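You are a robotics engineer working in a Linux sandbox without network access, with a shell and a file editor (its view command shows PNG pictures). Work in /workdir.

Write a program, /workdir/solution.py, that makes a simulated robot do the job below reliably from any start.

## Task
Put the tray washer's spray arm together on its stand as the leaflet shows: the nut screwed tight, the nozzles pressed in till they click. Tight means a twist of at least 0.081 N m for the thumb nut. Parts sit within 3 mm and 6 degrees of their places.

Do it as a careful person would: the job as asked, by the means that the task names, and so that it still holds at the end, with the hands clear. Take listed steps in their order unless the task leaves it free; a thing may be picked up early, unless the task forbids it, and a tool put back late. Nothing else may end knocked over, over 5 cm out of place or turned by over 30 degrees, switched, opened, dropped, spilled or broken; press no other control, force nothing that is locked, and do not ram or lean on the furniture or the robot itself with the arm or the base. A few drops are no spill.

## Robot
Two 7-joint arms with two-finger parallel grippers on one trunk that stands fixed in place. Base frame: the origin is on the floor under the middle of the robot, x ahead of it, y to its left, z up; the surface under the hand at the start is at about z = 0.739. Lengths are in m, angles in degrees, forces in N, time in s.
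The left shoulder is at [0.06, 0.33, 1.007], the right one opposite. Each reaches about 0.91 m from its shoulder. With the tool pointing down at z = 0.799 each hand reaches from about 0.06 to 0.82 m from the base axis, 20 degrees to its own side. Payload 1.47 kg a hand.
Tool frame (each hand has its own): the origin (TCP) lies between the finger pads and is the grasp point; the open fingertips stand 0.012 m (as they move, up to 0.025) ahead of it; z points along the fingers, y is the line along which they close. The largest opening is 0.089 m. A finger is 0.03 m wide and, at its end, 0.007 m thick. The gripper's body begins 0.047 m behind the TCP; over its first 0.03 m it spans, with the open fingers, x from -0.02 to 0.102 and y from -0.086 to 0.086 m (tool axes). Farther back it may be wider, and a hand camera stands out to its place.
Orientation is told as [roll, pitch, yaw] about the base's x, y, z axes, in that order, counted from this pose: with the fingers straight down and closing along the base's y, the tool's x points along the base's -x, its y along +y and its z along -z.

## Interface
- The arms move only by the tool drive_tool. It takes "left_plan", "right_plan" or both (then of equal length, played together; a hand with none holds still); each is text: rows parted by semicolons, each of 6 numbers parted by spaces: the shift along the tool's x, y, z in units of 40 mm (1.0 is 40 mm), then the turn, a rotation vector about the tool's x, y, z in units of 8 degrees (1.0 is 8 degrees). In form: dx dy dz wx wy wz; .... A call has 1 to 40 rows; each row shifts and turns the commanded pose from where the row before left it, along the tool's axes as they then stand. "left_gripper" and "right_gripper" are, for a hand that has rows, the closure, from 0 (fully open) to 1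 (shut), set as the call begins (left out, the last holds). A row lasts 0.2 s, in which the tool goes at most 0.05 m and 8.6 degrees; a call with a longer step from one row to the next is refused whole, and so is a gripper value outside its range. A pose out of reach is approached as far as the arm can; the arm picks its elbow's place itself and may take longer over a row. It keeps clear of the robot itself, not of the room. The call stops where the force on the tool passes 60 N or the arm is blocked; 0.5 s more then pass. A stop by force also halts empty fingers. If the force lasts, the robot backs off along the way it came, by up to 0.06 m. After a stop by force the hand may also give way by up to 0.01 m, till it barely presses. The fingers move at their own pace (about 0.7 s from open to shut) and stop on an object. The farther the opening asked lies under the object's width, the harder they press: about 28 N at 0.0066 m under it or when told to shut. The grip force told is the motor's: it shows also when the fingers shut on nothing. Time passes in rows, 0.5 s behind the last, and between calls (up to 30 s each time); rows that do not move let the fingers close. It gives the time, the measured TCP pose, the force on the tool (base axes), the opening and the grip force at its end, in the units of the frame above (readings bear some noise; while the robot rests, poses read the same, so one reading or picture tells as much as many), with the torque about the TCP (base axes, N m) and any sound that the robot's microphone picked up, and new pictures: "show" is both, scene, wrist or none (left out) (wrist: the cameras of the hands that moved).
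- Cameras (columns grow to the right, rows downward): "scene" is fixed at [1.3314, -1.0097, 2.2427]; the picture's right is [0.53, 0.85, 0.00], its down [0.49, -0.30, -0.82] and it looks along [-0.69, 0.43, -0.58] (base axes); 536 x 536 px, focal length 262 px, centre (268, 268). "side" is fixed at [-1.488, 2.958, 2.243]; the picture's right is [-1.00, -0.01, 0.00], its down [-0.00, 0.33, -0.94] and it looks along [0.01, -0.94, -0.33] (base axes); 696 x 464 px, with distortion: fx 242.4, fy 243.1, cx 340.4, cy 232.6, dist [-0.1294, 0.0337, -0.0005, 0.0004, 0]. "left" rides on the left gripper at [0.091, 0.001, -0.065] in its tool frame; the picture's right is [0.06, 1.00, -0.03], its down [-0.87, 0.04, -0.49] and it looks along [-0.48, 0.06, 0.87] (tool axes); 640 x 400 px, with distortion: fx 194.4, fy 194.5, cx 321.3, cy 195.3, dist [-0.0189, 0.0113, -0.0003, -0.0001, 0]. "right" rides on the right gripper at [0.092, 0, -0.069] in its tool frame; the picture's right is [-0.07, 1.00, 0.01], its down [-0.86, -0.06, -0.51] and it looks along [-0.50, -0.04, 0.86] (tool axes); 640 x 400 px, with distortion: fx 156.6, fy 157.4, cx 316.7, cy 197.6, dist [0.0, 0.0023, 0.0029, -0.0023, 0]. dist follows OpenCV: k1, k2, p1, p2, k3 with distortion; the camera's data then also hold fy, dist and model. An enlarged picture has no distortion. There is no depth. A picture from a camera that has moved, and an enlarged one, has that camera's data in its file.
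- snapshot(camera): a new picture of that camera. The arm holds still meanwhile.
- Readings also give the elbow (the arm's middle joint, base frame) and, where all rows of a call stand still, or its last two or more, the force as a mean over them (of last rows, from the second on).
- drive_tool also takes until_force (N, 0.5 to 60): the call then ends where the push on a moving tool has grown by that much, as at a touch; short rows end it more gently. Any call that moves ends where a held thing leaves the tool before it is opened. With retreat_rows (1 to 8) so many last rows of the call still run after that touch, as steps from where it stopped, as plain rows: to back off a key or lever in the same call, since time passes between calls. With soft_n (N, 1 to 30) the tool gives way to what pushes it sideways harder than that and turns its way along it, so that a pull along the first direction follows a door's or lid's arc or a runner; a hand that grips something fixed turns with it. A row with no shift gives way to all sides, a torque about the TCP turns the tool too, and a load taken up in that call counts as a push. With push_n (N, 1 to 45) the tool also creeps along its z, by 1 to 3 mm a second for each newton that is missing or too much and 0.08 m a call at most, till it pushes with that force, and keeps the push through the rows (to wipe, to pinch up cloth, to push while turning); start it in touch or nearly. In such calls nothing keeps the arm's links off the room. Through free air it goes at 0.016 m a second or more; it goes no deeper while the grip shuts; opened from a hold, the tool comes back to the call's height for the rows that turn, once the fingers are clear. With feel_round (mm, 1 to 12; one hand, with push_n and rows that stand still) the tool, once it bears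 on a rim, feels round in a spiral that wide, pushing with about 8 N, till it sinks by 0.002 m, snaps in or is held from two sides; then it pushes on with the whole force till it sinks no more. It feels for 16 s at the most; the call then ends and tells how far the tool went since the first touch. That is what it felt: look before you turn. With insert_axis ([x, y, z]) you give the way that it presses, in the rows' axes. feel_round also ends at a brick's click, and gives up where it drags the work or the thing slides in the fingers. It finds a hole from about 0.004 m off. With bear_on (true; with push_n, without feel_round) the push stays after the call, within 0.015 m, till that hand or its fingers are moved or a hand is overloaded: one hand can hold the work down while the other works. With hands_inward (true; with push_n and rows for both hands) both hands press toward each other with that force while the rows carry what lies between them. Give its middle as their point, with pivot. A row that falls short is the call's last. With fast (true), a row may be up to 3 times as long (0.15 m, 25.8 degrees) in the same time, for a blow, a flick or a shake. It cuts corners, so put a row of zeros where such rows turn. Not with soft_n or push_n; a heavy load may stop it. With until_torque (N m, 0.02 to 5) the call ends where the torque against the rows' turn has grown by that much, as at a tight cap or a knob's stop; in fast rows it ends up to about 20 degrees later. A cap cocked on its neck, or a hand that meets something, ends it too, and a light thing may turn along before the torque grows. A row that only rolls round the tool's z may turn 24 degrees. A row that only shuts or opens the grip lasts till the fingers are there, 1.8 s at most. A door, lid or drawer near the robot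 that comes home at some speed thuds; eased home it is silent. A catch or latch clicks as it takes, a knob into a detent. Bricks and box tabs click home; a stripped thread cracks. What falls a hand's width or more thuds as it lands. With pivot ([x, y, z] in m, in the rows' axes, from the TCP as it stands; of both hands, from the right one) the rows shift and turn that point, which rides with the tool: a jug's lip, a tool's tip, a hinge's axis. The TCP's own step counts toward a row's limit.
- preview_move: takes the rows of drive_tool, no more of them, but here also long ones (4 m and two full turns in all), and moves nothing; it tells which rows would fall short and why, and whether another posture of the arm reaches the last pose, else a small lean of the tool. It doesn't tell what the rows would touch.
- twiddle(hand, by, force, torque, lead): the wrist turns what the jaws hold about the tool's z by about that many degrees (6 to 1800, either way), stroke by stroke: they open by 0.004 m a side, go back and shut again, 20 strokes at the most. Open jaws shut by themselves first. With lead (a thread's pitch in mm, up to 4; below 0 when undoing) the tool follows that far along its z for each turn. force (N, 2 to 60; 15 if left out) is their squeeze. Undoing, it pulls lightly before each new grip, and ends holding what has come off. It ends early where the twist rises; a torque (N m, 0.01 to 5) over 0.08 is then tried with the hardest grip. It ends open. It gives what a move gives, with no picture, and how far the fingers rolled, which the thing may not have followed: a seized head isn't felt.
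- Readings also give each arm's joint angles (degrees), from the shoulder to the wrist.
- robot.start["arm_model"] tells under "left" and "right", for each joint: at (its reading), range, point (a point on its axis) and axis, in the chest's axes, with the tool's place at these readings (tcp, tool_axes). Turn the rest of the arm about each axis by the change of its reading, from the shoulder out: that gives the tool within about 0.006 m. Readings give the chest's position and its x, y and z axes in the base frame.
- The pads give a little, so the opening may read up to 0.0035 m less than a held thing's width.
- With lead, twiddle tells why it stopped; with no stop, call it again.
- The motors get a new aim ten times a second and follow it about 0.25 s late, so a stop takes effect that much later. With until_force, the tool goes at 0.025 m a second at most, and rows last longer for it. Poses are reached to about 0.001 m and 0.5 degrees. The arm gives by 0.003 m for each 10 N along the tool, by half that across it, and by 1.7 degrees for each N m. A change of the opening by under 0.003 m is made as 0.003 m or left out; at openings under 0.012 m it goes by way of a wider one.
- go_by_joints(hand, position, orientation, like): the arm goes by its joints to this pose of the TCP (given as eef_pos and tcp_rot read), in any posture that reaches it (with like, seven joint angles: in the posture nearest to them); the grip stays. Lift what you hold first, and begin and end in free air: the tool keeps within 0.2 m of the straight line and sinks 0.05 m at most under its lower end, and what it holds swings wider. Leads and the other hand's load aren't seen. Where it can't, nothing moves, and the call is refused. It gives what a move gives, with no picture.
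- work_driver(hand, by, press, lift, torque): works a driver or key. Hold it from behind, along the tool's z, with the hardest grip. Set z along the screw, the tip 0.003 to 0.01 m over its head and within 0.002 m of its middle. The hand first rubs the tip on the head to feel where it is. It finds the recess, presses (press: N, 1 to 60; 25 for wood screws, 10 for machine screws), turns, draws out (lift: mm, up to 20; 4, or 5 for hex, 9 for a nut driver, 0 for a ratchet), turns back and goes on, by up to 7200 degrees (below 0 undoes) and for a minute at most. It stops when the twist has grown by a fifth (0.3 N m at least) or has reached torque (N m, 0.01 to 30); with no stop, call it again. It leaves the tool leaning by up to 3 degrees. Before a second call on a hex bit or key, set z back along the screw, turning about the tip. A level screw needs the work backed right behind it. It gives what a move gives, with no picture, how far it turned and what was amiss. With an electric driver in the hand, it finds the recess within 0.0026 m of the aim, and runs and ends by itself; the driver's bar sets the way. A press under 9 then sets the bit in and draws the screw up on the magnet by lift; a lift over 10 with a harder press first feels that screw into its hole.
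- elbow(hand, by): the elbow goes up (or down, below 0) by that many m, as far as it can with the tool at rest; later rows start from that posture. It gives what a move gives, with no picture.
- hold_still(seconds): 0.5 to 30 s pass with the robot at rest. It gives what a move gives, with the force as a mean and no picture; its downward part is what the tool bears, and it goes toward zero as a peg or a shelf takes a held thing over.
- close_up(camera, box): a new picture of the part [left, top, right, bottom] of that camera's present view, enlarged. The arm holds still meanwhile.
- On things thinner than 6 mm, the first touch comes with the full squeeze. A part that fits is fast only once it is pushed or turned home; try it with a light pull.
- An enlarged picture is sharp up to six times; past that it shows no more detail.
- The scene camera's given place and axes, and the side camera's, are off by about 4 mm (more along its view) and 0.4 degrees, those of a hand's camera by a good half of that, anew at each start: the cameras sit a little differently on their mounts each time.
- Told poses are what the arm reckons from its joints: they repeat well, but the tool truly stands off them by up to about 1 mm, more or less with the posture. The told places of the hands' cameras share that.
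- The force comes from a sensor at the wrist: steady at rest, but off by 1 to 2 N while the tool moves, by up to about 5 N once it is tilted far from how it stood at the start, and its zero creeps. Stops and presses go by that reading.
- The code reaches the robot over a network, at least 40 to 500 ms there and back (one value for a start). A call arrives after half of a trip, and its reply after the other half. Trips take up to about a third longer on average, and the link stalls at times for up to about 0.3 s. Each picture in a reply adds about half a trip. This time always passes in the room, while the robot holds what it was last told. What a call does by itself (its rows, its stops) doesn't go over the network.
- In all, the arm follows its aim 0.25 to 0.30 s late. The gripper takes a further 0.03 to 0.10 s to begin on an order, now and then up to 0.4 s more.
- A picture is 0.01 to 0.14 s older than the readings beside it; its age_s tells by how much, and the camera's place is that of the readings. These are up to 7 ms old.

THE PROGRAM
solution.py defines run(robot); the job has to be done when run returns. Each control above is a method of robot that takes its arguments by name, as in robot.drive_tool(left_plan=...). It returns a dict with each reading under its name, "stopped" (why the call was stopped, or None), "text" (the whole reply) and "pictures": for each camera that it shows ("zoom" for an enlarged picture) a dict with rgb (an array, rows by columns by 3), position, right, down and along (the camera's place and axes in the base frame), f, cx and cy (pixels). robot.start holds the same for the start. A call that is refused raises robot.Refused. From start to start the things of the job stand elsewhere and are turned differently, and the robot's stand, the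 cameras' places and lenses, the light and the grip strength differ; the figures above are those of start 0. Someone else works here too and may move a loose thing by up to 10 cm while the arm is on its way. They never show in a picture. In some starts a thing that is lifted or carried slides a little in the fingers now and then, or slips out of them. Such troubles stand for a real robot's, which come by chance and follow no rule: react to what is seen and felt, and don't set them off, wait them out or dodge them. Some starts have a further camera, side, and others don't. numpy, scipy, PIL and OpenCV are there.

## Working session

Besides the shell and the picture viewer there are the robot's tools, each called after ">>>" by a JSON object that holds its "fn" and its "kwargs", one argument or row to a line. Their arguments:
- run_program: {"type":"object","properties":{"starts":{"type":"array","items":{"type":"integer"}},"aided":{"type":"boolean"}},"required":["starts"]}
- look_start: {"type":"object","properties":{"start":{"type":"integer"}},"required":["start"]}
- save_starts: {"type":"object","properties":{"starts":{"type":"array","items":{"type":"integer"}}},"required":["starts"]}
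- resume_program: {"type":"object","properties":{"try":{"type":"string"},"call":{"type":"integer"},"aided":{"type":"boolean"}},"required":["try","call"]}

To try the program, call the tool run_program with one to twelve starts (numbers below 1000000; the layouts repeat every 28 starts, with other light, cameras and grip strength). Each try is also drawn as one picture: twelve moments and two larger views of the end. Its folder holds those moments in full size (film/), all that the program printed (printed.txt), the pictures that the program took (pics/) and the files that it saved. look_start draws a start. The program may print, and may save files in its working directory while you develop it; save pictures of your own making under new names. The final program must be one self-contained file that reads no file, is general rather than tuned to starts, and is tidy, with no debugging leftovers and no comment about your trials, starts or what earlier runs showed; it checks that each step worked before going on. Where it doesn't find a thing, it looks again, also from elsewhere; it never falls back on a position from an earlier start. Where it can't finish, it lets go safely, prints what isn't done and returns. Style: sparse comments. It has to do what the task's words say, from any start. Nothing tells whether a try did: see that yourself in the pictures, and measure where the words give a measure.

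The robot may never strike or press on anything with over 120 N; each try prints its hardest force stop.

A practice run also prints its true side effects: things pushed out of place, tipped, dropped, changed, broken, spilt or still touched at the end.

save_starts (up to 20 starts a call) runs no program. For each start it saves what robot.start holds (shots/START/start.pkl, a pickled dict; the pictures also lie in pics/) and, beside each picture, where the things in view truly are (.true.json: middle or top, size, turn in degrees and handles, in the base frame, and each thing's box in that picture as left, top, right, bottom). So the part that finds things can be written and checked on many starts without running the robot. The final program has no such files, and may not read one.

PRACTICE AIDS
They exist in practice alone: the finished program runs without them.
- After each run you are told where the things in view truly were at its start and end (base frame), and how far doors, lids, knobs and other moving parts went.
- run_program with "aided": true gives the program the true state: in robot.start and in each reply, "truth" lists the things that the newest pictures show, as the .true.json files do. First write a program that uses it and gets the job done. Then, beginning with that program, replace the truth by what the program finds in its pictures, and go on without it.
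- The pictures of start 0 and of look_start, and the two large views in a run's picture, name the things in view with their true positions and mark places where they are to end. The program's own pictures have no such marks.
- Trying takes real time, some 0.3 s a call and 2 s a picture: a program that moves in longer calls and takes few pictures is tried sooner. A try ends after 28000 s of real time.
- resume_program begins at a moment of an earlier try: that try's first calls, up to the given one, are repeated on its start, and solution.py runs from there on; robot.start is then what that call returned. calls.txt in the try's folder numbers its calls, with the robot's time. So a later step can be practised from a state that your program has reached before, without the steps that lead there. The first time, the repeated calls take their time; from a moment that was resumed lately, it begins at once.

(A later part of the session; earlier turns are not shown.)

```bash
cd /workdir && cat src/e_parts.py src/f_find.py src/g_leaflet.py
```

```text
# ---------------------------------------------------------------- the parts

MM = 0.001
PROFILES = {  # (radius, height) in mm from foot to top, before scaling
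    "stand": [(85, 0), (85, 11), (22, 11), (20.8, 42), (7.4, 42), (7.7, 80.5), (3.7, 85), (3.7, 95.5), (2.8, 96.5)],
    "ring": [(16.05, 0.1), (16, 10.7), (8.7, 10.7)],
    "nut": [(10.8, 0.3), (10.8, 4.4), (13.8, 4.4), (13.8, 14.5), (8.6, 15), (4.2, 15)],
    "nozzle": [(4.6, 1.2), (4.8, 10), (9, 10), (9.15, 21.4), (5.7, 26.4)],
}
KIND = {"yellow": "ring", "black": "ring", "green": "nut", "red": "nozzle", "blue": "nozzle",
        "bar": "bar", "stand": "stand"}
HEIGHT = {"stand": 96, "ring": 10.7, "nut": 15, "nozzle": 26, "bar": 18.7}
WIDTH = {"stand": 170, "ring": 32, "nut": 27.5, "nozzle": 18, "bar": 34}
COLLAR, STEM, HOLDER_FLOOR, BAR_LENGTH, SOCKET_RADIUS = 42.3, 10, 6.5, 338, 4.8
SOCKETS = (-144, -96, -48, 48, 96, 144)


class Part:
    """A part's shape at a pose: foot is the middle of its underside, axes[:, 2] its own up."""

    def __init__(self, name, foot, scale, axes=None):
        self.name, self.kind, self.scale = name, KIND[name], scale
        self.foot = np.array(foot, float)
        self.axes = np.eye(3) if axes is None else axes
        self.height, self.width = HEIGHT[self.kind] * MM * scale, WIDTH[self.kind] * MM * scale
        self.middle = self.foot + self.axes[:, 2] * self.height / 2
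        self.top = self.foot + self.axes[:, 2] * self.height
        self.upright = self.axes[2, 2] > 0.9

    def __str__(self):
        return self.kind if self.name == self.kind else f"{self.name} {self.kind}"

    def at(self, mm):
        return self.foot + np.asarray(mm, float) * MM * self.scale @ self.axes.T

    def moved(self, shift=(0, 0, 0), rotation=np.eye(3), about=None):
        about = self.middle if about is None else about
        return Part(self.name, about + rotation @ (self.foot - about) + shift, self.scale, rotation @ self.axes)

    def carried(self, old, new):
        """Where it is after the tool that holds it has gone from pose old to pose new."""
        return self.moved(new[0] - old[0], new[1] @ old[1].T, old[0])

    def outline(self, view, above=-1.0):
        eye = (view.origin - self.foot) @ self.axes / (MM * self.scale)
        points, tangents, visible = bar_edges(eye) if self.kind == "bar" else turned_edges(PROFILES[self.kind], eye)
        return self.at(points), tangents @ self.axes.T, visible & (points[:, 2] > above)

    def skin(self, grow=0.0):
        """Points whose hull holds the part."""
        if self.kind == "bar":
            a, b = BAR_LENGTH / 2 + grow, WIDTH["bar"] / 2 + grow
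            return self.at(grid(np.linspace(-a, a, 17), [-b, b], [-grow, HEIGHT["bar"] + grow]))
        return self.at(np.vstack([circle(r + grow, h + dh, 12)[0]
                                  for r, h in PROFILES[self.kind] for dh in (-grow, grow)]))

    def solid(self):
        if self.kind == "bar":
            return balls(self.at(grid(np.linspace(-162, 162, 24), [-9, 9], [10])), 0.011)
        if self.kind == "stand":
            return np.vstack([balls(self.at(np.vstack([circle(r, 2, r // 2)[0] for r in (35, 55, 75)])), 0.012),
                              balls(self.at([[0, 0, 15], [0, 0, 30]]), 0.024),
                              balls(self.at(grid([0], [0], [58, 68, 78, 89])), 0.009)])
        return balls(self.top - self.axes[:, 2] * 0.007, self.width / 2 + 0.001)


def balls(points, radius):
    points = np.reshape(points, (-1, 3))
    return np.c_[points, np.full(len(points), radius)]


def circle(radius, height, count, x=0.0):
    a = np.arange(count) * 2 * np.pi / count
    c, s, zero = np.cos(a), np.sin(a), np.zeros(count)
    return np.stack([x + radius * c, radius * s, zero + height], 1), np.stack([-s, c, zero], 1)


def turned_edges(profile, eye):
    """The rims and flanks of a turned body, and which of their points the eye sees."""
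    edges = [circle(r, h, 36 if r > 5 else 18) for r, h in profile]
    walls = [(a, b) for a, b in zip(profile, profile[1:]) if b[1] > a[1]]
    off_axis = max(np.hypot(eye[0], eye[1]), 1e-6)
    flanks_seen = []
    for (r0, h0), (r1, h1) in walls:
        reach = (r0 + (r1 - r0) * (eye[2] - h0) / (h1 - h0)) / off_axis
        sides = [heading(bearing(eye) + s * np.degrees(np.arccos(np.clip(reach, -1, 1)))) for s in (-1, 1)]
        edges.append(lines([(d * r0 + UP * h0, d * r1 + UP * h1) for d in sides], int(min(12, (h1 - h0) / 2 + 1))))
        flanks_seen += [abs(reach) < 0.8] * len(edges[-1][0])
    points, tangents = (np.vstack(a) for a in zip(*edges))
    visible = np.r_[np.ones(len(points) - len(flanks_seen), bool), flanks_seen]
    way = eye - points
    nearest = -(points[:, :2] * way[:, :2]).sum(1) / ((way[:, :2] ** 2).sum(1) + 1e-9)
    for (r0, h0), (r1, h1) in walls:
        enter, leave = np.sort([(h - points[:, 2]) / (way[:, 2] + 1e-9) for h in (h0 + 0.1, h1 - 0.1)], 0)
        t = np.clip(nearest, np.maximum(enter, 0), leave)
        x, y, z = (points + way * t[:, None]).T
        visible &= (leave <= 0) | (np.hypot(x, y) > r0 + (r1 - r0) * (z - h0) / (h1 - h0) - 0.15)
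    return points, tangents, visible


def bar_edges(eye):
    a, b, h = BAR_LENGTH / 2, WIDTH["bar"] / 2, HEIGHT["bar"]
    edges = [circle(SOCKET_RADIUS, h, 24, x) + (eye[2] > h,) for x in SOCKETS] + [circle(8.2, h, 32) + (eye[2] > h,)]
    for s in (-1, 1):
        for z, open_face in ((h, eye[2] > h), (0, eye[2] < 0)):
            edges.append(lines([[(-a, s * b, z), (a, s * b, z)]], 28) + (open_face or s * eye[1] > b,))
            edges.append(lines([[(s * a, -b, z), (s * a, b, z)]], 6) + (open_face or s * eye[0] > a,))
    return (np.vstack([e[0] for e in edges]), np.vstack([e[1] for e in edges]),
            np.concatenate([np.full(len(e[0]), e[2]) for e in edges]))


def fit_part(views, part, shifts, turns=(), growth=0.0, about=None, above=-1.0):
    """The part moved by up to the given shifts and turns (rotation vectors) and resized, to match the pictures."""
    shifts, turns = np.reshape(shifts, (-1, 3)), np.reshape(turns, (-1, 3))
    n, m = len(shifts), len(turns)

    def placed(x):
        new = part.moved(x[:n] @ shifts, rot(x[n:n + m] @ turns), about)
        return Part(part.name, new.foot, part.scale * (1 + growth * x[-1]), new.axes)

    count = n + m + (growth > 0)
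    x, quality = fit(views, lambda x, view: placed(x).outline(view, above), np.zeros(count), np.ones(count),
                     (1, 0.4, 0.15) if count < 3 else (1, 0.6, 0.3, 0.15))
    return placed(x), quality


def coloured(view, part):
    """Whether the picture has the part's colour within its outline."""
    inside = view.hull(part.skin()) & (view.open > 0)
    return inside.sum() > 20 and view.colours.like(part.name)[inside].mean() > 0.25


def level(reach):
    return [[reach, 0, 0], [0, reach, 0]]


# ---------------------------------------------------------------- searching the table

class Area:
    """A level grid onto which pictures are laid, so that what lies at that height agrees between them."""

    def __init__(self, centre=(0.65, 0.0), half=(0.42, 0.68), cell=0.003):
        xs, ys = (np.arange(c - h, c + h, cell) for c, h in zip(centre, np.broadcast_to(half, 2)))
        self.cell = cell
        self.points = grid(xs, ys, [0.0]).reshape(len(xs), len(ys), 3)

    def layers(self, views, z, image_of):
        """Each view's image on the grid, with the weight that it deserves there."""
        for view in views:
            points = self.points + UP * z
            pixels = view.project(points)
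            distance = np.linalg.norm(points - view.origin, axis=-1)
            steep = ramp((view.origin[2] - z) / distance, 0.3, 0.75)
            weight = (view.sample(view.open, pixels) > 0.99) * steep * (0.5 / np.maximum(distance, 0.3))
            yield view.sample(image_of(view), pixels), weight.astype(np.float32)

    def blend(self, views, z, image_of, treat=lambda layer: layer):
        total, weights = 0.0, 0.08
        for layer, weight in self.layers(views, z, image_of):
            total, weights = total + treat(layer) * weight, weights + weight
        return total / weights

    def disc(self, radius, hole=-1.0):
        n = int(radius / self.cell)
        r = np.hypot(*np.mgrid[-n:n + 1, -n:n + 1]) * self.cell
        return ((r <= radius) & (r > hole)).astype(np.uint8)

    def mean(self, layer, radius, hole=-1.0):
        kernel = self.disc(radius, hole).astype(np.float32)
        return cv2.filter2D(layer, -1, kernel / kernel.sum())

    def shifted(self, layer, offset):
        return np.roll(layer, [-int(round(d / self.cell)) for d in offset[:2]], (0, 1))

    def peaks(self, score, least, apart):
        """The best places, best first, as (score, point)."""
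        score, found = score.copy(), []
        while score.max() > least and len(found) < 8:
            point = self.points[np.unravel_index(score.argmax(), score.shape)]
            found.append((float(score.max()), point))
            score[np.linalg.norm(self.points - point, axis=-1) < apart] = least
        return found


def spot_stands(views, table):
    area = Area(cell=0.005)
    slate = area.blend(views, table + 0.01, lambda view: view.colours.like("stand"))
    score = area.mean(slate, 0.08, 0.04) - area.mean(slate, 0.115, 0.095)
    return [(s, at_height(p, table)) for s, p in area.peaks(score, 0.3, 0.12)]


def spot_parts(views, area, name, z):
    """Blobs of that part's colour and size whose middle is at height z."""
    radius = WIDTH[KIND[name]] * MM / 2

    def small(layer):
        return layer - cv2.morphologyEx(layer, cv2.MORPH_OPEN, area.disc(radius + 0.009))

    blobs = area.blend(views, z, lambda view: view.colours.like(name), small)
    score = area.mean(blobs, radius) - 1.5 * area.mean(blobs, radius + 0.018, radius + 0.011)
    return [(s, at_height(p, z)) for s, p in area.peaks(score, 0.2, 0.025)]


def spot_bar(views, area, z, scale):
    """The best row of seven dark holes at height z, as (score, middle, yaw)."""
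    def holes(layer):
        core = cv2.GaussianBlur(layer, (0, 0), 0.002 / area.cell)
        around = np.sort([area.shifted(core, heading(a) * 0.011) for a in range(0, 360, 45)], 0)
        return ramp(around[1] - core, 0.01, 0.15)

    found = area.blend(views, z, lambda view: view.colours.light,
                       lambda layer: cv2.dilate(holes(layer), area.disc(0.0035)))
    found = cv2.GaussianBlur(found, (0, 0), 1.0)
    best = (0.0, None, None)
    for yaw in np.arange(0, 180, 1.5):
        way = heading(yaw) * MM * scale
        row = [area.shifted(found, way * x) for x in SOCKETS]
        gaps = sum(area.shifted(found, way * x) for x in range(-120, 121, 48))
        score = (sum(row) + found - gaps + 2 * sum(np.minimum(row[i], row[5 - i]) for i in range(3))) / 13
        if score.max() > best[0]:
            best = (float(score.max()), at_height(area.points[np.unravel_index(score.argmax(), score.shape)], z), yaw)
    return best


def spot_clutter(views, table):
    """Points that fill the tall coloured things on the table."""
    cell, heights = 0.02, np.arange(0.045, 0.2, 0.02)
    points = Area(half=(0.46, 0.7), cell=cell).points[:, :, None] + UP * (table + heights)[:, None]
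    seen, filled = 0, 0
    for view in views:
        vivid = cv2.morphologyEx((view.colours.saturation > 0.38).astype(np.float32), cv2.MORPH_CLOSE, np.ones((7, 7)))
        shown = view.shows(points)
        seen, filled = seen + shown, filled + (shown & (view.sample(vivid, view.project(points)) > 0.5))
    solid = (seen >= 3) & (filled >= 0.85 * seen)
    labels, count = ndimage.label(solid)
    grounded = [i for i in range(1, count + 1) if (labels[:, :, 0] == i).sum() >= 5]
    solid = np.maximum.accumulate(np.isin(labels, grounded)[:, :, ::-1], 2)[:, :, ::-1]
    shell = solid & ~ndimage.binary_erosion(solid)
    return np.vstack([points[shell], points[:, :, 0][solid[:, :, 0]] - UP * 0.025])


# ---------------------------------------------------------------- the leaflet

class Leaflet:
    """A sheet leaning back on its prop. Places on it are (across, down), each from 0 to 1."""

    DISCS = [(0.14, 0.308, 0.096, 0.072), (0.262, 0.88, 0.106, 0.076), (0.742, 0.845, 0.08, 0.111)]
    INK = {0.31: (0.08, 0.2), 0.78: (0.742,), 0.91: (0.2, 0.32, 0.742)}
    PAPER = {0.31: (0.265, 0.52, 0.71), 0.55: (0.8, 0.92), 0.78: (0.47, 0.6, 0.9), 0.91: (0.08, 0.44, 0.6, 0.9)}

    def __init__(self, x, y, facing, width, table):
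        self.pose, self.table = (x, y, facing, width), table
        self.foot, self.front = np.array([x, y, table]), heading(facing)
        self.across = heading(facing + 90) * width
        self.up = (UP * 0.866 - self.front * 0.5) * 0.722 * width
        self.normal = unit(np.cross(self.across, self.up))
        self.corners = self.at([[0, 0], [1, 0], [1, 1], [0, 1]])
        self.heel = self.at([[0, 1], [1, 1]]) - self.front * 0.46 * width

    def at(self, places):
        places = np.asarray(places, float)
        return self.foot + (places[..., :1] - 0.5) * self.across + (1 - places[..., 1:]) * self.up

    def solid(self):
        sheet = self.at(grid(np.linspace(0, 1, 29), np.linspace(0, 1, 21)))
        back = sheet + np.outer((sheet[:, 2] - self.table) / self.up[2] - 1, self.corners[3] - self.heel[0])
        ends = np.r_[:21, -21:0]
        return np.vstack([sheet, back[::2]] + [sheet[ends] + (back - sheet)[ends] * t for t in np.arange(1, 8) / 8])

    def outline(self):
        edges = [lines(list(zip(self.corners, np.roll(self.corners, 1, 0))), 12)]
        ring, along = (a[:, :2] for a in circle(1, 0, 32))
        for u, v, *radii in self.DISCS:
            points = self.at((u, v) + ring * radii)
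            edges.append((points, unit(self.at((u, v) + (ring + along) * radii) - points)))
        return tuple(np.vstack(a) for a in zip(*edges)) + (True,)

    def fitted(self, views, reach):
        views = [view for view in views if self.faces(view) > 0.2] or views
        pose, quality = fit(views, lambda x, view: Leaflet(*x, self.table).outline(), self.pose,
                            [reach, reach, 250 * reach, 1.5 * reach], (1, 0.6, 0.3, 0.15))
        return Leaflet(*pose, self.table), quality

    def faces(self, camera):
        return float(unit(camera.origin - self.at([0.5, 0.6])) @ self.normal)

    @classmethod
    def spot(cls, views, table):
        """The leaflet whose drawings and edges match the pictures best, or None."""
        area, guesses = Area(cell=0.006), []
        for width in (0.385, 0.415, 0.445):
            rows = {v: table + (1 - v) * 0.625 * width for v in cls.PAPER}
            light = {v: area.blend(views, z, lambda view: ramp(view.colours.light, -0.6, 0.2) - 0.5)
                     for v, z in rows.items()}
            for facing in range(0, 360, 4):
                sheet = cls(0, 0, facing, width, 0)
                ink, paper = (np.mean([area.shifted(light[v], sheet.at([u, v])) for v in marks for u in marks[v]], 0)
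                              for marks in (cls.INK, cls.PAPER))
                best = np.unravel_index((paper - ink).argmax(), ink.shape)
                guesses.append((float((paper - ink)[best]), *area.points[best][:2], facing, width))
        fits = [cls(*guess[1:], table).fitted(views, 0.014) for guess in sorted(guesses)[-5:]]
        leaflet, quality = max(fits, key=lambda found: found[1])
        return leaflet if quality > 0.3 else None

    def read(self, view):
        """The rings in order, the nozzle colours in order and each socket's colour; None if unclear."""
        paper = self.at(grid(np.linspace(0.03, 0.97, 30), np.linspace(0.12, 0.97, 20)))
        paper = view.sample(view.tone, view.project(paper))[view.shows(paper)]
        if len(paper) < 400:
            return None

        def vote(names, places):
            patch = grid(np.linspace(-0.016, 0.016, 15), np.linspace(-0.025, 0.025, 17))
            points = self.at(np.asarray(places)[:, None] + patch)
            colours = Colours(view.sample(view.tone, view.project(points)), paper)
            shares = [float((colours.like(name) * view.shows(points)).mean()) for name in names]
            return names[int(np.argmax(shares))] if max(shares) > 2.5 * min(shares) + 0.02 else None

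        rings = [vote(("yellow", "black"), [(u, 0.248), (u + 0.095, 0.136)]) for u in (0.38, 0.86)]
        order = [vote(("red", "blue"), [(u, 0.424)]) for u in (0.477, 0.717)]
        sockets = [vote(("red", "blue"), [(0.263 + 0.0553 * k, 0.772 + 0.0134 * k), (0.742 + 0.0453 * k, 0.845)])
                   for k in (-3, -2, -1, 1, 2, 3)]
        clear = None not in rings + order + sockets and rings[0] != rings[1] and order[0] != order[1]
        return (rings, order, sockets) if clear else None
```

```bash
cd /workdir && cat src/h_hand.py src/i_bench.py
```

```text
# ---------------------------------------------------------------- hands

ORIGIN = (np.zeros(3), np.eye(3))
WIDEST = 0.089
STILL = "0 0 0 0 0 0"
FINGER_EDGES = np.array([[(15.5, 8, -18.7), (15.5, 11.3, -18.7)], [(15.5, 7.3, -2), (15.5, 7.3, -16)],
                         [(15.5, 2.5, -1.8), (15.5, 6.6, -1.8)], [(12, 0.1, -1.5), (-12, 0.1, -1.5)],
                         [(-14.4, 0.1, -3), (-14.4, 0.1, -22)]])
LEVERS = np.array([0.7, 0.7, 0.5, 0.5, 0.3, 0.3, 0.15])


def box_gap(points, radii, boxes):
    """The least gap between balls and boxes, each box given as its lowest and highest corner."""
    outside = np.maximum(np.maximum(boxes[:, :1] - points, points - boxes[:, 1:]), 0)
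    return float((np.sqrt((outside ** 2).sum(2)) - radii).min(initial=1.0))


def part_gap(part, obstacles):
    half = np.array([BAR_LENGTH * MM * part.scale if part.kind == "bar" else part.width, part.width, part.height]) / 2
    return box_gap((obstacles[:, :3] - part.middle) @ part.axes, obstacles[:, 3], np.array([[-half, half]]))


def gripper_boxes(opening):
    w, tip = opening / 2, tip_length(opening)
    finger = np.array([[(-0.015, w, tip - 0.017), (0.015, w + 0.008, tip)],
                       [(-0.015, w, tip - 0.04), (0.015, w + 0.013, tip - 0.017)]])
    return np.vstack([finger, np.sort(finger * [1, -1, 1], 1), [
        [(-0.018, -w - 0.03, -0.047), (0.018, w + 0.03, tip - 0.042)],
        [(-0.022, -w - 0.042, -0.11), (0.022, w + 0.042, -0.047)],
        [(-0.042, -0.052, -0.28), (0.042, 0.052, -0.075)],
        [(0.0, -0.048, -0.11), (0.105, 0.048, -0.047)]]])


class Rig:
    def __init__(self, robot):
        self.robot, self.state = robot, dict(robot.start)

    def call(self, control, **arguments):
        try:
            reply = getattr(self.robot, control)(**arguments)
        except self.robot.Refused as refusal:
            raise Trouble(f"{control} was refused: {refusal}") from refusal
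        self.state.update(reply)
        return reply


class Hand:
    def __init__(self, rig, name):
        self.rig, self.name, self.side = rig, name, SIDE[name]
        self.arm = Kinematics(rig.state["arm_model"][name], np.array(rig.state["chest position"]))
        self.mount = Camera(rig.robot.start["pictures"][name]).carried(self.pose, ORIGIN)
        self.mount_error = np.zeros(4)
        self.held = None

    def reading(self, what):
        return np.array(self.rig.state[f"{self.name}_{what}"], float)

    @property
    def pose(self):
        turned = Rotation.from_euler("xyz", self.reading("tcp_rot"), degrees=True)
        return self.reading("eef_pos"), turned.as_matrix() @ TOOL_DOWN

    @property
    def opening(self):
        return float(self.reading("width"))

    @property
    def joints(self):
        return np.radians(self.reading("joint angles"))

    @property
    def downward(self):
        return (-self.pose[1][2]).tolist()

    def holding(self):
        return self.held.carried(ORIGIN, self.pose)

    def hold(self, part):
        self.held = part.carried(self.pose, ORIGIN)

    def check_load(self):
        if self.held and self.opening < 0.4 * self.held.width:
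            lost, self.held = self.held, None
            raise Trouble(f"the {lost} has left the fingers")

    def camera(self, pose=None):
        return self.mount.carried(ORIGIN, pose or self.pose)

    def view(self, picture):
        p, R = self.pose
        roll = turn(R[:, 2], self.mount_error[3])
        true = {axis: roll @ picture[axis] for axis in ("right", "down", "along")}
        true["position"] = p + roll @ (picture["position"] - p + R @ self.mount_error[:3])
        return View({**picture, **true}, (p, R), self.opening)

    def look(self, points=None):
        """A picture, enlarged to these points if any are given."""
        camera = self.camera()
        if points is None or not camera.frames(points).any():
            return self.view(self.rig.call("snapshot", camera=self.name)["pictures"][self.name])
        size = np.array([camera.width, camera.height])
        pixels = camera.project(points)
        pixels = np.clip(pixels[pixels[:, 0] > -9e3], 0, size)
        half = size / 2 * np.clip((np.ptp(pixels, axis=0) / size).max(), 1 / 6, 0.95)
        middle = np.clip((pixels.min(0) + pixels.max(0)) / 2, half, size - half)
        box = [int(v) for v in np.r_[middle - half, middle + half]]
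        return self.view(self.rig.call("close_up", camera=self.name, box=box)["pictures"]["zoom"])

    def calibrate(self):
        """Finds how the camera truly sits (shift, roll) from where it shows the fingertips."""
        def outline(x, _):
            roll = turn(UP, x[3])
            return p + (points @ roll - x[:3]) @ R.T, tangents @ roll @ R.T, True

        self.grip(0.05)
        p, R = self.pose
        edges = FINGER_EDGES * MM + [0, self.opening / 2, tip_length(self.opening)]
        points, tangents = lines(np.vstack([edges, edges * [1, -1, 1]]), 10)
        view = self.look(p + grid([-0.02, 0.02], [-0.04, 0.04], [0.005, 0.028]) @ R.T)
        view.open[:] = 1
        error, quality = fit([view], outline, np.zeros(4), [0.009, 0.009, 0.009, 1.5], (1, 0.6, 0.3, 0.15, 0.07))
        self.grip(WIDEST)
        if quality > 0.45:
            self.mount_error += error

    # ---- moving

    def rows(self, poses):
        rows, (p, R) = [], self.pose
        for next_p, next_R in poses:
            row = np.r_[(next_p - p) @ R / 0.04, np.degrees(rot_vector(R.T @ next_R)) / 8]
            rows.append(" ".join(f"{v:.5f}" for v in row))
            p, R = next_p, next_R
        return rows

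    def drive(self, rows, **options):
        for i in range(0, len(rows), 40):
            reply = self.rig.call("drive_tool", **{f"{self.name}_plan": ";".join(rows[i:i + 40])}, **options)
            self.check_load()
            if reply["stopped"]:
                break
        return reply

    def shift(self, by, step=0.02, **options):
        p, R = self.pose
        return self.drive(self.rows(between((p, R), (p + by, R), step, 8)), **options)

    def settle(self, goal, within=0.0007, tries=4):
        for _ in range(tries):
            p, R = self.pose
            if norm(goal[0] - p) < within and norm(rot_vector(R.T @ goal[1])) < 0.01:
                break
            self.drive(self.rows(between((p, R), goal, 0.02, 8)))
        if norm(goal[0] - self.pose[0]) > 0.005:
            raise Trouble(f"the {self.name} hand does not reach its place")

    def grip(self, opening):
        if opening > self.opening:
            self.held = None
        return self.drive([STILL], **{f"{self.name}_gripper": float(np.clip(1 - opening / WIDEST, 0, 1))})

    # ---- planning

    def links(self, q):
        points = self.arm.forward(q)[0]
        return np.vstack([np.linspace(points[i], points[i + 1], n, endpoint=False)
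                          for i, n in ((2, 4), (3, 2), (4, 9), (5, 2), (6, 1))])

    def solid(self):
        p, R = self.pose
        return np.vstack([balls(self.links(self.joints), 0.07),
                          balls(p + np.array([[0, 0, -0.02], [0.04, 0, -0.08], [0, 0, -0.17]]) @ R.T, 0.09)])

    def clearance(self, q, pose, obstacles, table, opening, held):
        """The least gap that arm, gripper and load leave to the table and to the obstacles (balls)."""
        p, R = pose
        boxes = gripper_boxes(opening)
        near = obstacles[np.linalg.norm(obstacles[:, :3] - (p - 0.1 * R[:, 2]), axis=1) < 0.24 + obstacles[:, 3]]
        gaps = [box_gap((near[:, :3] - p) @ R, near[:, 3], boxes),
                p[2] + (boxes[4:] * R[2]).min(1).sum(1).min() - table - 0.004,
                (cdist(self.links(q), obstacles[:, :3]) - obstacles[:, 3]).min() - 0.052]
        if held:
            gaps.append(part_gap(held.carried(ORIGIN, pose), obstacles))
        return min(gaps)

    def effort(self, pose):
        """A small cost for the way from here to the pose."""
        roll = wrap(self.arm.sense * (bearing(pose[0] - self.arm.shoulder) - tool_yaw(pose)) - 180)
        return norm(pose[0] - self.reading("eef_pos")) + abs(roll - self.reading("joint angles")[6]) / 250

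    def strain(self, poses, obstacles, table, opening, held=None):
        """How cramped or stretched the arm is at these poses; infinite if it cannot take one of them."""
        worst = 0.0
        for pose in poses:
            q = self.arm.elbow_up(pose)
            gap = -1 if q is None else self.clearance(q, pose, obstacles, table, opening, held)
            if gap < 0:
                return np.inf
            _, _, _, elbow, twist, bend, roll = np.abs(np.degrees(q))
            worst = max(worst, 4 * ramp(gap, 0.025, 0) ** 2 + 4 * ramp(elbow, 60, 30) ** 2 + 3 * ramp(twist, 35, 80)
                        + 4 * ramp(bend, 30, 8) + 4 * ramp(roll, 140, 172))
        return worst

    def plain_ways(self, goal):
        """Straight to the goal or up, across and down, each way as the poses to stop at."""
        ends = (self.pose, goal)
        heights = min(p[2] for p, _ in ends) + np.array([0, 0.02, 0.05, 0.09, 0.14, 0.2, 0.28])
        return [[(at_height(p, z), R) for p, R in ends if p[2] < z] + [goal] for z in heights]

    def roundabout_ways(self, goal, table):
        ends, random = (self.pose, goal), np.random.default_rng(0)
        for _ in range(80):
            p = (ends[0][0] + goal[0]) / 2 + random.normal(0, 0.13, 3)
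            via = (at_height(p, table + random.uniform(0.15, 0.42)),
                   tool_axes(random.uniform(0, 360), random.uniform(-25, 15)))
            first, last = ([raised(end, 0.06)] * random.integers(2) for end in ends)
            yield first + [via] + last + [goal]

    def route(self, goal, obstacles, table):
        """Stops (pose, joints) that lead to the goal clear of the obstacles, or None."""
        def gap(q):
            pose = self.arm.pose(q)
            room = self.clearance(q, pose, obstacles, table, self.opening, self.held)
            return min(room, pose[0][2] - table - 0.05), pose[0]

        def passes(a, b, margin):
            return all(room >= min([margin] + [g - 0.003 + 0.12 * norm(p - end) for g, end in ends])
                       for room, p in map(gap, np.linspace(a, b, 3 + int(norm((b - a) * LEVERS) / 0.015))))

        final = self.arm.elbow_up(goal)
        if final is None or gap(final)[0] < -0.004:
            return None
        ends = [gap(self.joints), gap(final)]
        plain, roundabout = self.plain_ways(goal), list(self.roundabout_ways(goal, table))
        for ways, margin in ((plain, 0.03), (plain, 0.018), (roundabout, 0.025), (plain + roundabout, 0.008)):
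            for poses in ways:
                joints = [self.arm.elbow_up(pose) for pose in poses]
                if all(q is not None for q in joints) and all(
                        passes(a, b, margin) for a, b in zip([self.joints] + joints, joints)):
                    return list(zip(poses, joints))
        return None

    def sweep(self, pose, joints):
        """The poses that the tool passes while the joints turn evenly to these angles."""
        count = 2 + int(np.abs(joints - self.joints).max() / 0.25)
        stops = [self.pose] + [self.arm.pose(q) for q in np.linspace(self.joints, joints, count)[1:-1]] + [pose]
        return [step for a, b in zip(stops, stops[1:]) for step in between(a, b, 0.025, 8)]

    def travel(self, goal, obstacles, table):
        stops = self.route(goal, obstacles, table)
        if stops is None:
            raise Trouble(f"the {self.name} hand finds no clear way")
        for pose, joints in stops:
            angles = Rotation.from_matrix(pose[1] @ TOOL_DOWN).as_euler("xyz", degrees=True)
            try:
                reply = self.rig.call("go_by_joints", hand=self.name, position=pose[0].tolist(),
                                      orientation=angles.tolist(), like=np.degrees(joints).tolist())
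            except Trouble:
                reply = self.drive(self.rows(self.sweep(pose, joints)))
            self.check_load()
            if reply["stopped"]:
                raise Trouble(f"the {self.name} hand was stopped on its way: {reply['stopped']}")


# ---------------------------------------------------------------- the workplace

NOMINAL_TABLE = 0.739
SURVEY_HEIGHT = 1.15
COUNTS = {"bar": 1, "yellow": 1, "green": 1, "red": 2, "blue": 4, "black": 1}


class Bench:
    """What stands where, and the ways of looking for it."""

    def __init__(self, robot):
        self.rig = Rig(robot)
        self.hands = [Hand(self.rig, name) for name in HANDS]
        self.table, self.scale = NOMINAL_TABLE, 1.0
        self.leaflet = self.stand = None
        self.clutter = self.holder = np.zeros((0, 4))
        self.loose, self.mounted, self.vacated = [], [], []
        self.failed, self.mistaken = [], []
        self.last_goal = (self.hands[0], self.hands[0].pose)

    def other(self, hand):
        return self.hands[hand is self.hands[0]]

    def obstacles(self, *ignored):
        solids = [self.clutter, balls([0, 0, 1], 0.05)]
        if self.leaflet:
            solids.append(balls(self.leaflet.solid(), 0.016))
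        if not any(part.kind == "nozzle" and part.upright for part in ignored):
            solids.append(self.holder)
        return np.vstack(solids + [part.solid() for part in [self.stand] + self.loose + self.mounted
                                   if part and part not in ignored])

    def park(self, hand):
        home = np.array([0.52, 0.55 * hand.side, 1.12])
        if norm(hand.pose[0] - home) > 0.02:
            obstacles = np.vstack([self.obstacles(), self.other(hand).solid()])
            hand.travel((home, tool_axes(180 + 25 * hand.side)), obstacles, self.table)

    def bring(self, hand, pose):
        self.last_goal = (hand, pose)
        self.park(self.other(hand))
        hand.travel(pose, np.vstack([self.obstacles(), self.other(hand).solid()]), self.table)

    def best_pose(self, options):
        """The easiest of (cost, (hand, poses)) for an open, empty hand."""
        obstacles = self.obstacles()
        _, best = cheapest(options, lambda option: option[0].strain(option[1], obstacles, self.table, WIDEST))
        if best is None:
            raise Trouble("no hand reaches a place to look from")
        return best

    def misgiving(self, hand, pose):
        """A cost for a pose like those from which this step has failed."""
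        return 1.5 * sum(hand is tried and norm((pose[0] - p)[:2]) < 0.03 and angle_between(pose[1][:, 0], R[:, 0]) < 40
                         for tried, (p, R) in self.failed)

    def go_and_look(self, point, avoid=()):
        """Brings a hand to look down on the point, apart from the camera places to avoid; gives that hand."""
        options = []
        for hand in [hand for hand in self.hands if hand.held] or self.hands:
            for yaw, lean in itertools.product(range(0, 360, 20), (0, -15, -30, -45)):
                pose = (point + UP * 0.085, tool_axes(yaw, lean))
                again = sum(norm(hand.camera(pose).origin - place) < 0.1 for place in avoid)
                options.append((hand.effort(pose) - lean / 15 + 5 * again + self.misgiving(hand, pose), (hand, [pose])))
        hand, (pose,) = self.best_pose(options)
        if not hand.held and hand.opening < 0.04:
            hand.grip(0.045)
        self.bring(hand, pose)
        return hand

    def unblocked(self, view, hand=None, parts=()):
        """The view less what the leaflet, the hand's load and these parts cover."""
        load = [hand.holding()] if hand and hand.held else []
        return view.without(np.vstack([self.leaflet.at(grid(*[np.linspace(0, 1, 12)] * 2)), self.leaflet.heel]),
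                            *[part.skin(2) for part in load + list(parts)])

    # ---- the first look round

    def survey(self, variant=0):
        views = []
        x, y, yaw = ((0.5, 0.23, 0), (0.58, 0.3, 35), (0.54, 0.42, 60))[variant % 3]
        for hand in self.hands:
            for turned, lean in ((5, -10), (5, 20), (180, 10), (240, 10)):
                pose = (np.array([x, y * hand.side, SURVEY_HEIGHT]), tool_axes((yaw + turned) * hand.side, lean))
                hand.travel(pose, np.vstack([self.obstacles(), self.other(hand).solid()]), self.table)
                if not hand.mount_error.any():
                    hand.calibrate()
                views.append(hand.look())
                if lean == 20:
                    views.append(hand.look(grid([0.62, 0.95], [-0.2 * hand.side, 0.45 * hand.side], [self.table])))
        return views

    def explore(self):
        for hand in self.hands:
            hand.grip(WIDEST)
            hand.shift(UP * (SURVEY_HEIGHT - hand.pose[0][2]), 0.04)
        views = []
        for variant in range(3):
            views += self.survey(variant)
            self.leaflet = Leaflet.spot(views, self.table)
            clear = [self.unblocked(view) for view in views] if self.leaflet else []
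            stands = spot_stands(clear, self.table) if clear else []
            if stands:
                break
        else:
            raise Trouble("the leaflet or the stand was not found")
        self.stand, _ = fit_part(clear, Part("stand", stands[0][1], 1.0), np.eye(3) * 0.014, growth=0.06)
        self.table = self.stand.foot[2]
        self.clutter = balls(spot_clutter(clear, self.table), 0.02)
        self.measure_stand()
        self.leaflet, _ = Leaflet(*self.leaflet.pose, self.table).fitted(views, 0.008)
        self.take_stock(clear, Area(), COUNTS)

    def measure_stand(self):
        """Two pictures from different distances give the stand's place, the parts' scale and the table's height."""
        tried = []
        for _ in range(3):
            options = []
            for hand, yaw, lean, back in itertools.product(self.hands, range(0, 360, 20), (0, -15, 15), (0, 0.06)):
                near = (self.stand.top + UP * 0.055, tool_axes(yaw, lean))
                far = (near[0] + UP * 0.13 - heading(bearing(near[0] - hand.arm.shoulder)) * back, near[1])
                again = sum(norm(hand.camera(near).origin - place) < 0.08 for place in tried)
                options.append((hand.effort(far) + abs(lean) / 15 + 5 * back + 5 * again, (hand, [far, near])))
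            hand, poses = self.best_pose(options)
            views = []
            for pose in poses:
                self.bring(hand, pose)
                views.append(hand.look(self.stand.skin(12)))
            tried.append(views[1].origin)
            stands, qualities = zip(*[fit_part([view], self.stand, np.eye(3) * 0.012) for view in views])
            far, near = (fit_part([view], stand, np.eye(3) * 0.003)[0].foot - view.origin
                         for view, stand in zip(views, stands))
            growth = norm(views[0].origin - views[1].origin) / norm(far - near)
            if min(qualities) > 0.33 and abs(growth - 1) < 0.04:
                self.stand = Part("stand", views[1].origin + near * growth, self.stand.scale * growth)
                self.table, self.scale = self.stand.foot[2], self.stand.scale
                return
        raise Trouble("the stand could not be measured")

    def find_stand(self, hand):
        view = self.unblocked(hand.look(), hand)
        for _, place in spot_stands([view], self.table):
            seen, quality = fit_part([view], Part("stand", place, self.scale), level(0.025))
            if quality > 0.3 and norm(seen.foot - self.stand.foot) < 0.15:
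                self.mounted = [part.moved(seen.foot - self.stand.foot) for part in self.mounted]
                self.stand = seen
                return

    def read_leaflet(self):
        marks, tried = self.leaflet.at(grid([0.03, 0.5, 0.98], [0.1, 0.5, 0.95])), []
        for _ in range(5):
            options = []
            for hand, lean, (out, aside, z) in itertools.product(self.hands, (-10, 5, 20, 35), grid(
                    [0, 0.07, 0.14, 0.21, 0.28], [-0.4, -0.2, 0, 0.2, 0.4], [0.25, 0.33, 0.41])):
                p = self.leaflet.foot + self.leaflet.front * out + self.leaflet.across * aside + UP * z
                pose = (p, tool_axes(bearing(marks[3] - p), lean))
                camera = hand.camera(pose)
                rays = marks - camera.origin
                past_fingers = (rays @ pose[1] @ [1, 0, 0.9]).min() > 0
                if past_fingers and camera.frames(marks, 12).all():
                    detail = (-unit(rays) @ self.leaflet.normal / np.linalg.norm(rays, axis=1)).min()
                    again = sum(norm(camera.origin - place) < 0.1 for place in tried)
                    options.append((hand.effort(pose) + 8 / max(detail, 0.1) + 3 * again, (hand, [pose])))
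            hand, (pose,) = self.best_pose(options)
            self.bring(hand, pose)
            view = hand.look(self.leaflet.at(grid([-0.03, 1.03], [0.03, 1.03])))
            tried.append(view.origin)
            reading = self.leaflet.fitted([view], 0.008)[0].read(view)
            if reading:
                return reading
        raise Trouble("the leaflet could not be read")

    # ---- loose parts

    def lying_at(self, name, place):
        return Part(name, at_height(place, self.table + (KIND[name] == "nozzle") * HOLDER_FLOOR * MM), self.scale)

    def take_stock(self, views, area, names):
        """Notes anew where these loose parts lie, as far as the pictures show them."""
        for name in names:
            count = COUNTS[name] - sum(part.name == name for part in self.mounted)
            sample = self.lying_at(name, (0, 0))
            if name == "bar":
                score, place, yaw = spot_bar(views, area, sample.top[2], self.scale)
                found = [self.lying_at(name, place).moved(rotation=turn(UP, yaw))] if score > 0.35 else []
            else:
                found = [self.lying_at(name, place)
                         for _, place in spot_parts(views, area, name, sample.top[2] - sample.height / 3)
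                         if not any(wrong.name == name and norm((wrong.foot - place)[:2]) < 0.015
                                    for wrong in self.mistaken)]
            if found:
                self.loose = [part for part in self.loose if part.name != name] + found[:count]
        slab = [part.at(circle(15, 1, 8)[0]) for part in self.loose if part.kind == "nozzle" and part.upright]
        self.holder = balls(slab, 0.01)

    def sight(self, hand, part):
        """The part as an enlarged picture shows it near its noted place, or None."""
        view = hand.look(part.skin(24))
        if part.kind == "bar":
            seen, quality = fit_part([view], part, level(0.012), [UP * 0.07])
            return seen if quality > 0.36 else None
        z = part.top[2] - part.height / 3
        for _, place in spot_parts([view], Area(part.foot, 0.035, 0.001), part.name, z):
            seen, quality = fit_part([view], self.lying_at(part.name, place), level(0.005),
                                     above=STEM - 0.1 if part.kind == "nozzle" else -1)
            if quality > 0.3:
                return seen
        return None

    def in_sight(self, name):
        """Whether such a part is known to lie loose or to be held."""
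        return any(part and part.name == name for part in self.loose + [hand.held for hand in self.hands])

    def confirm(self, hand, part):
        """The part measured from close by, if it still lies where it was noted; else the notes are put right."""
        seen = self.sight(hand, part)
        if seen is None:
            self.mistaken.append(part)
            self.look_round(hand, part)
            return None
        self.loose[self.loose.index(part)] = seen
        return seen if norm(seen.foot - part.foot) < 0.012 else None

    def look_round(self, hand, part):
        self.loose.remove(part)
        view = self.unblocked(hand.look(), hand, self.mounted)
        names = ("red", "blue") if part.kind == "nozzle" else (part.name,)
        self.take_stock([view], Area(part.foot, 0.32 if part.kind == "bar" else 0.2, 0.002), names)

    def search(self, variant):
        if variant == 1:
            self.mistaken = []
        for hand in self.hands:
            hand.grip(WIDEST)
        self.take_stock([self.unblocked(view, None, self.mounted) for view in self.survey(variant)], Area(), COUNTS)
```

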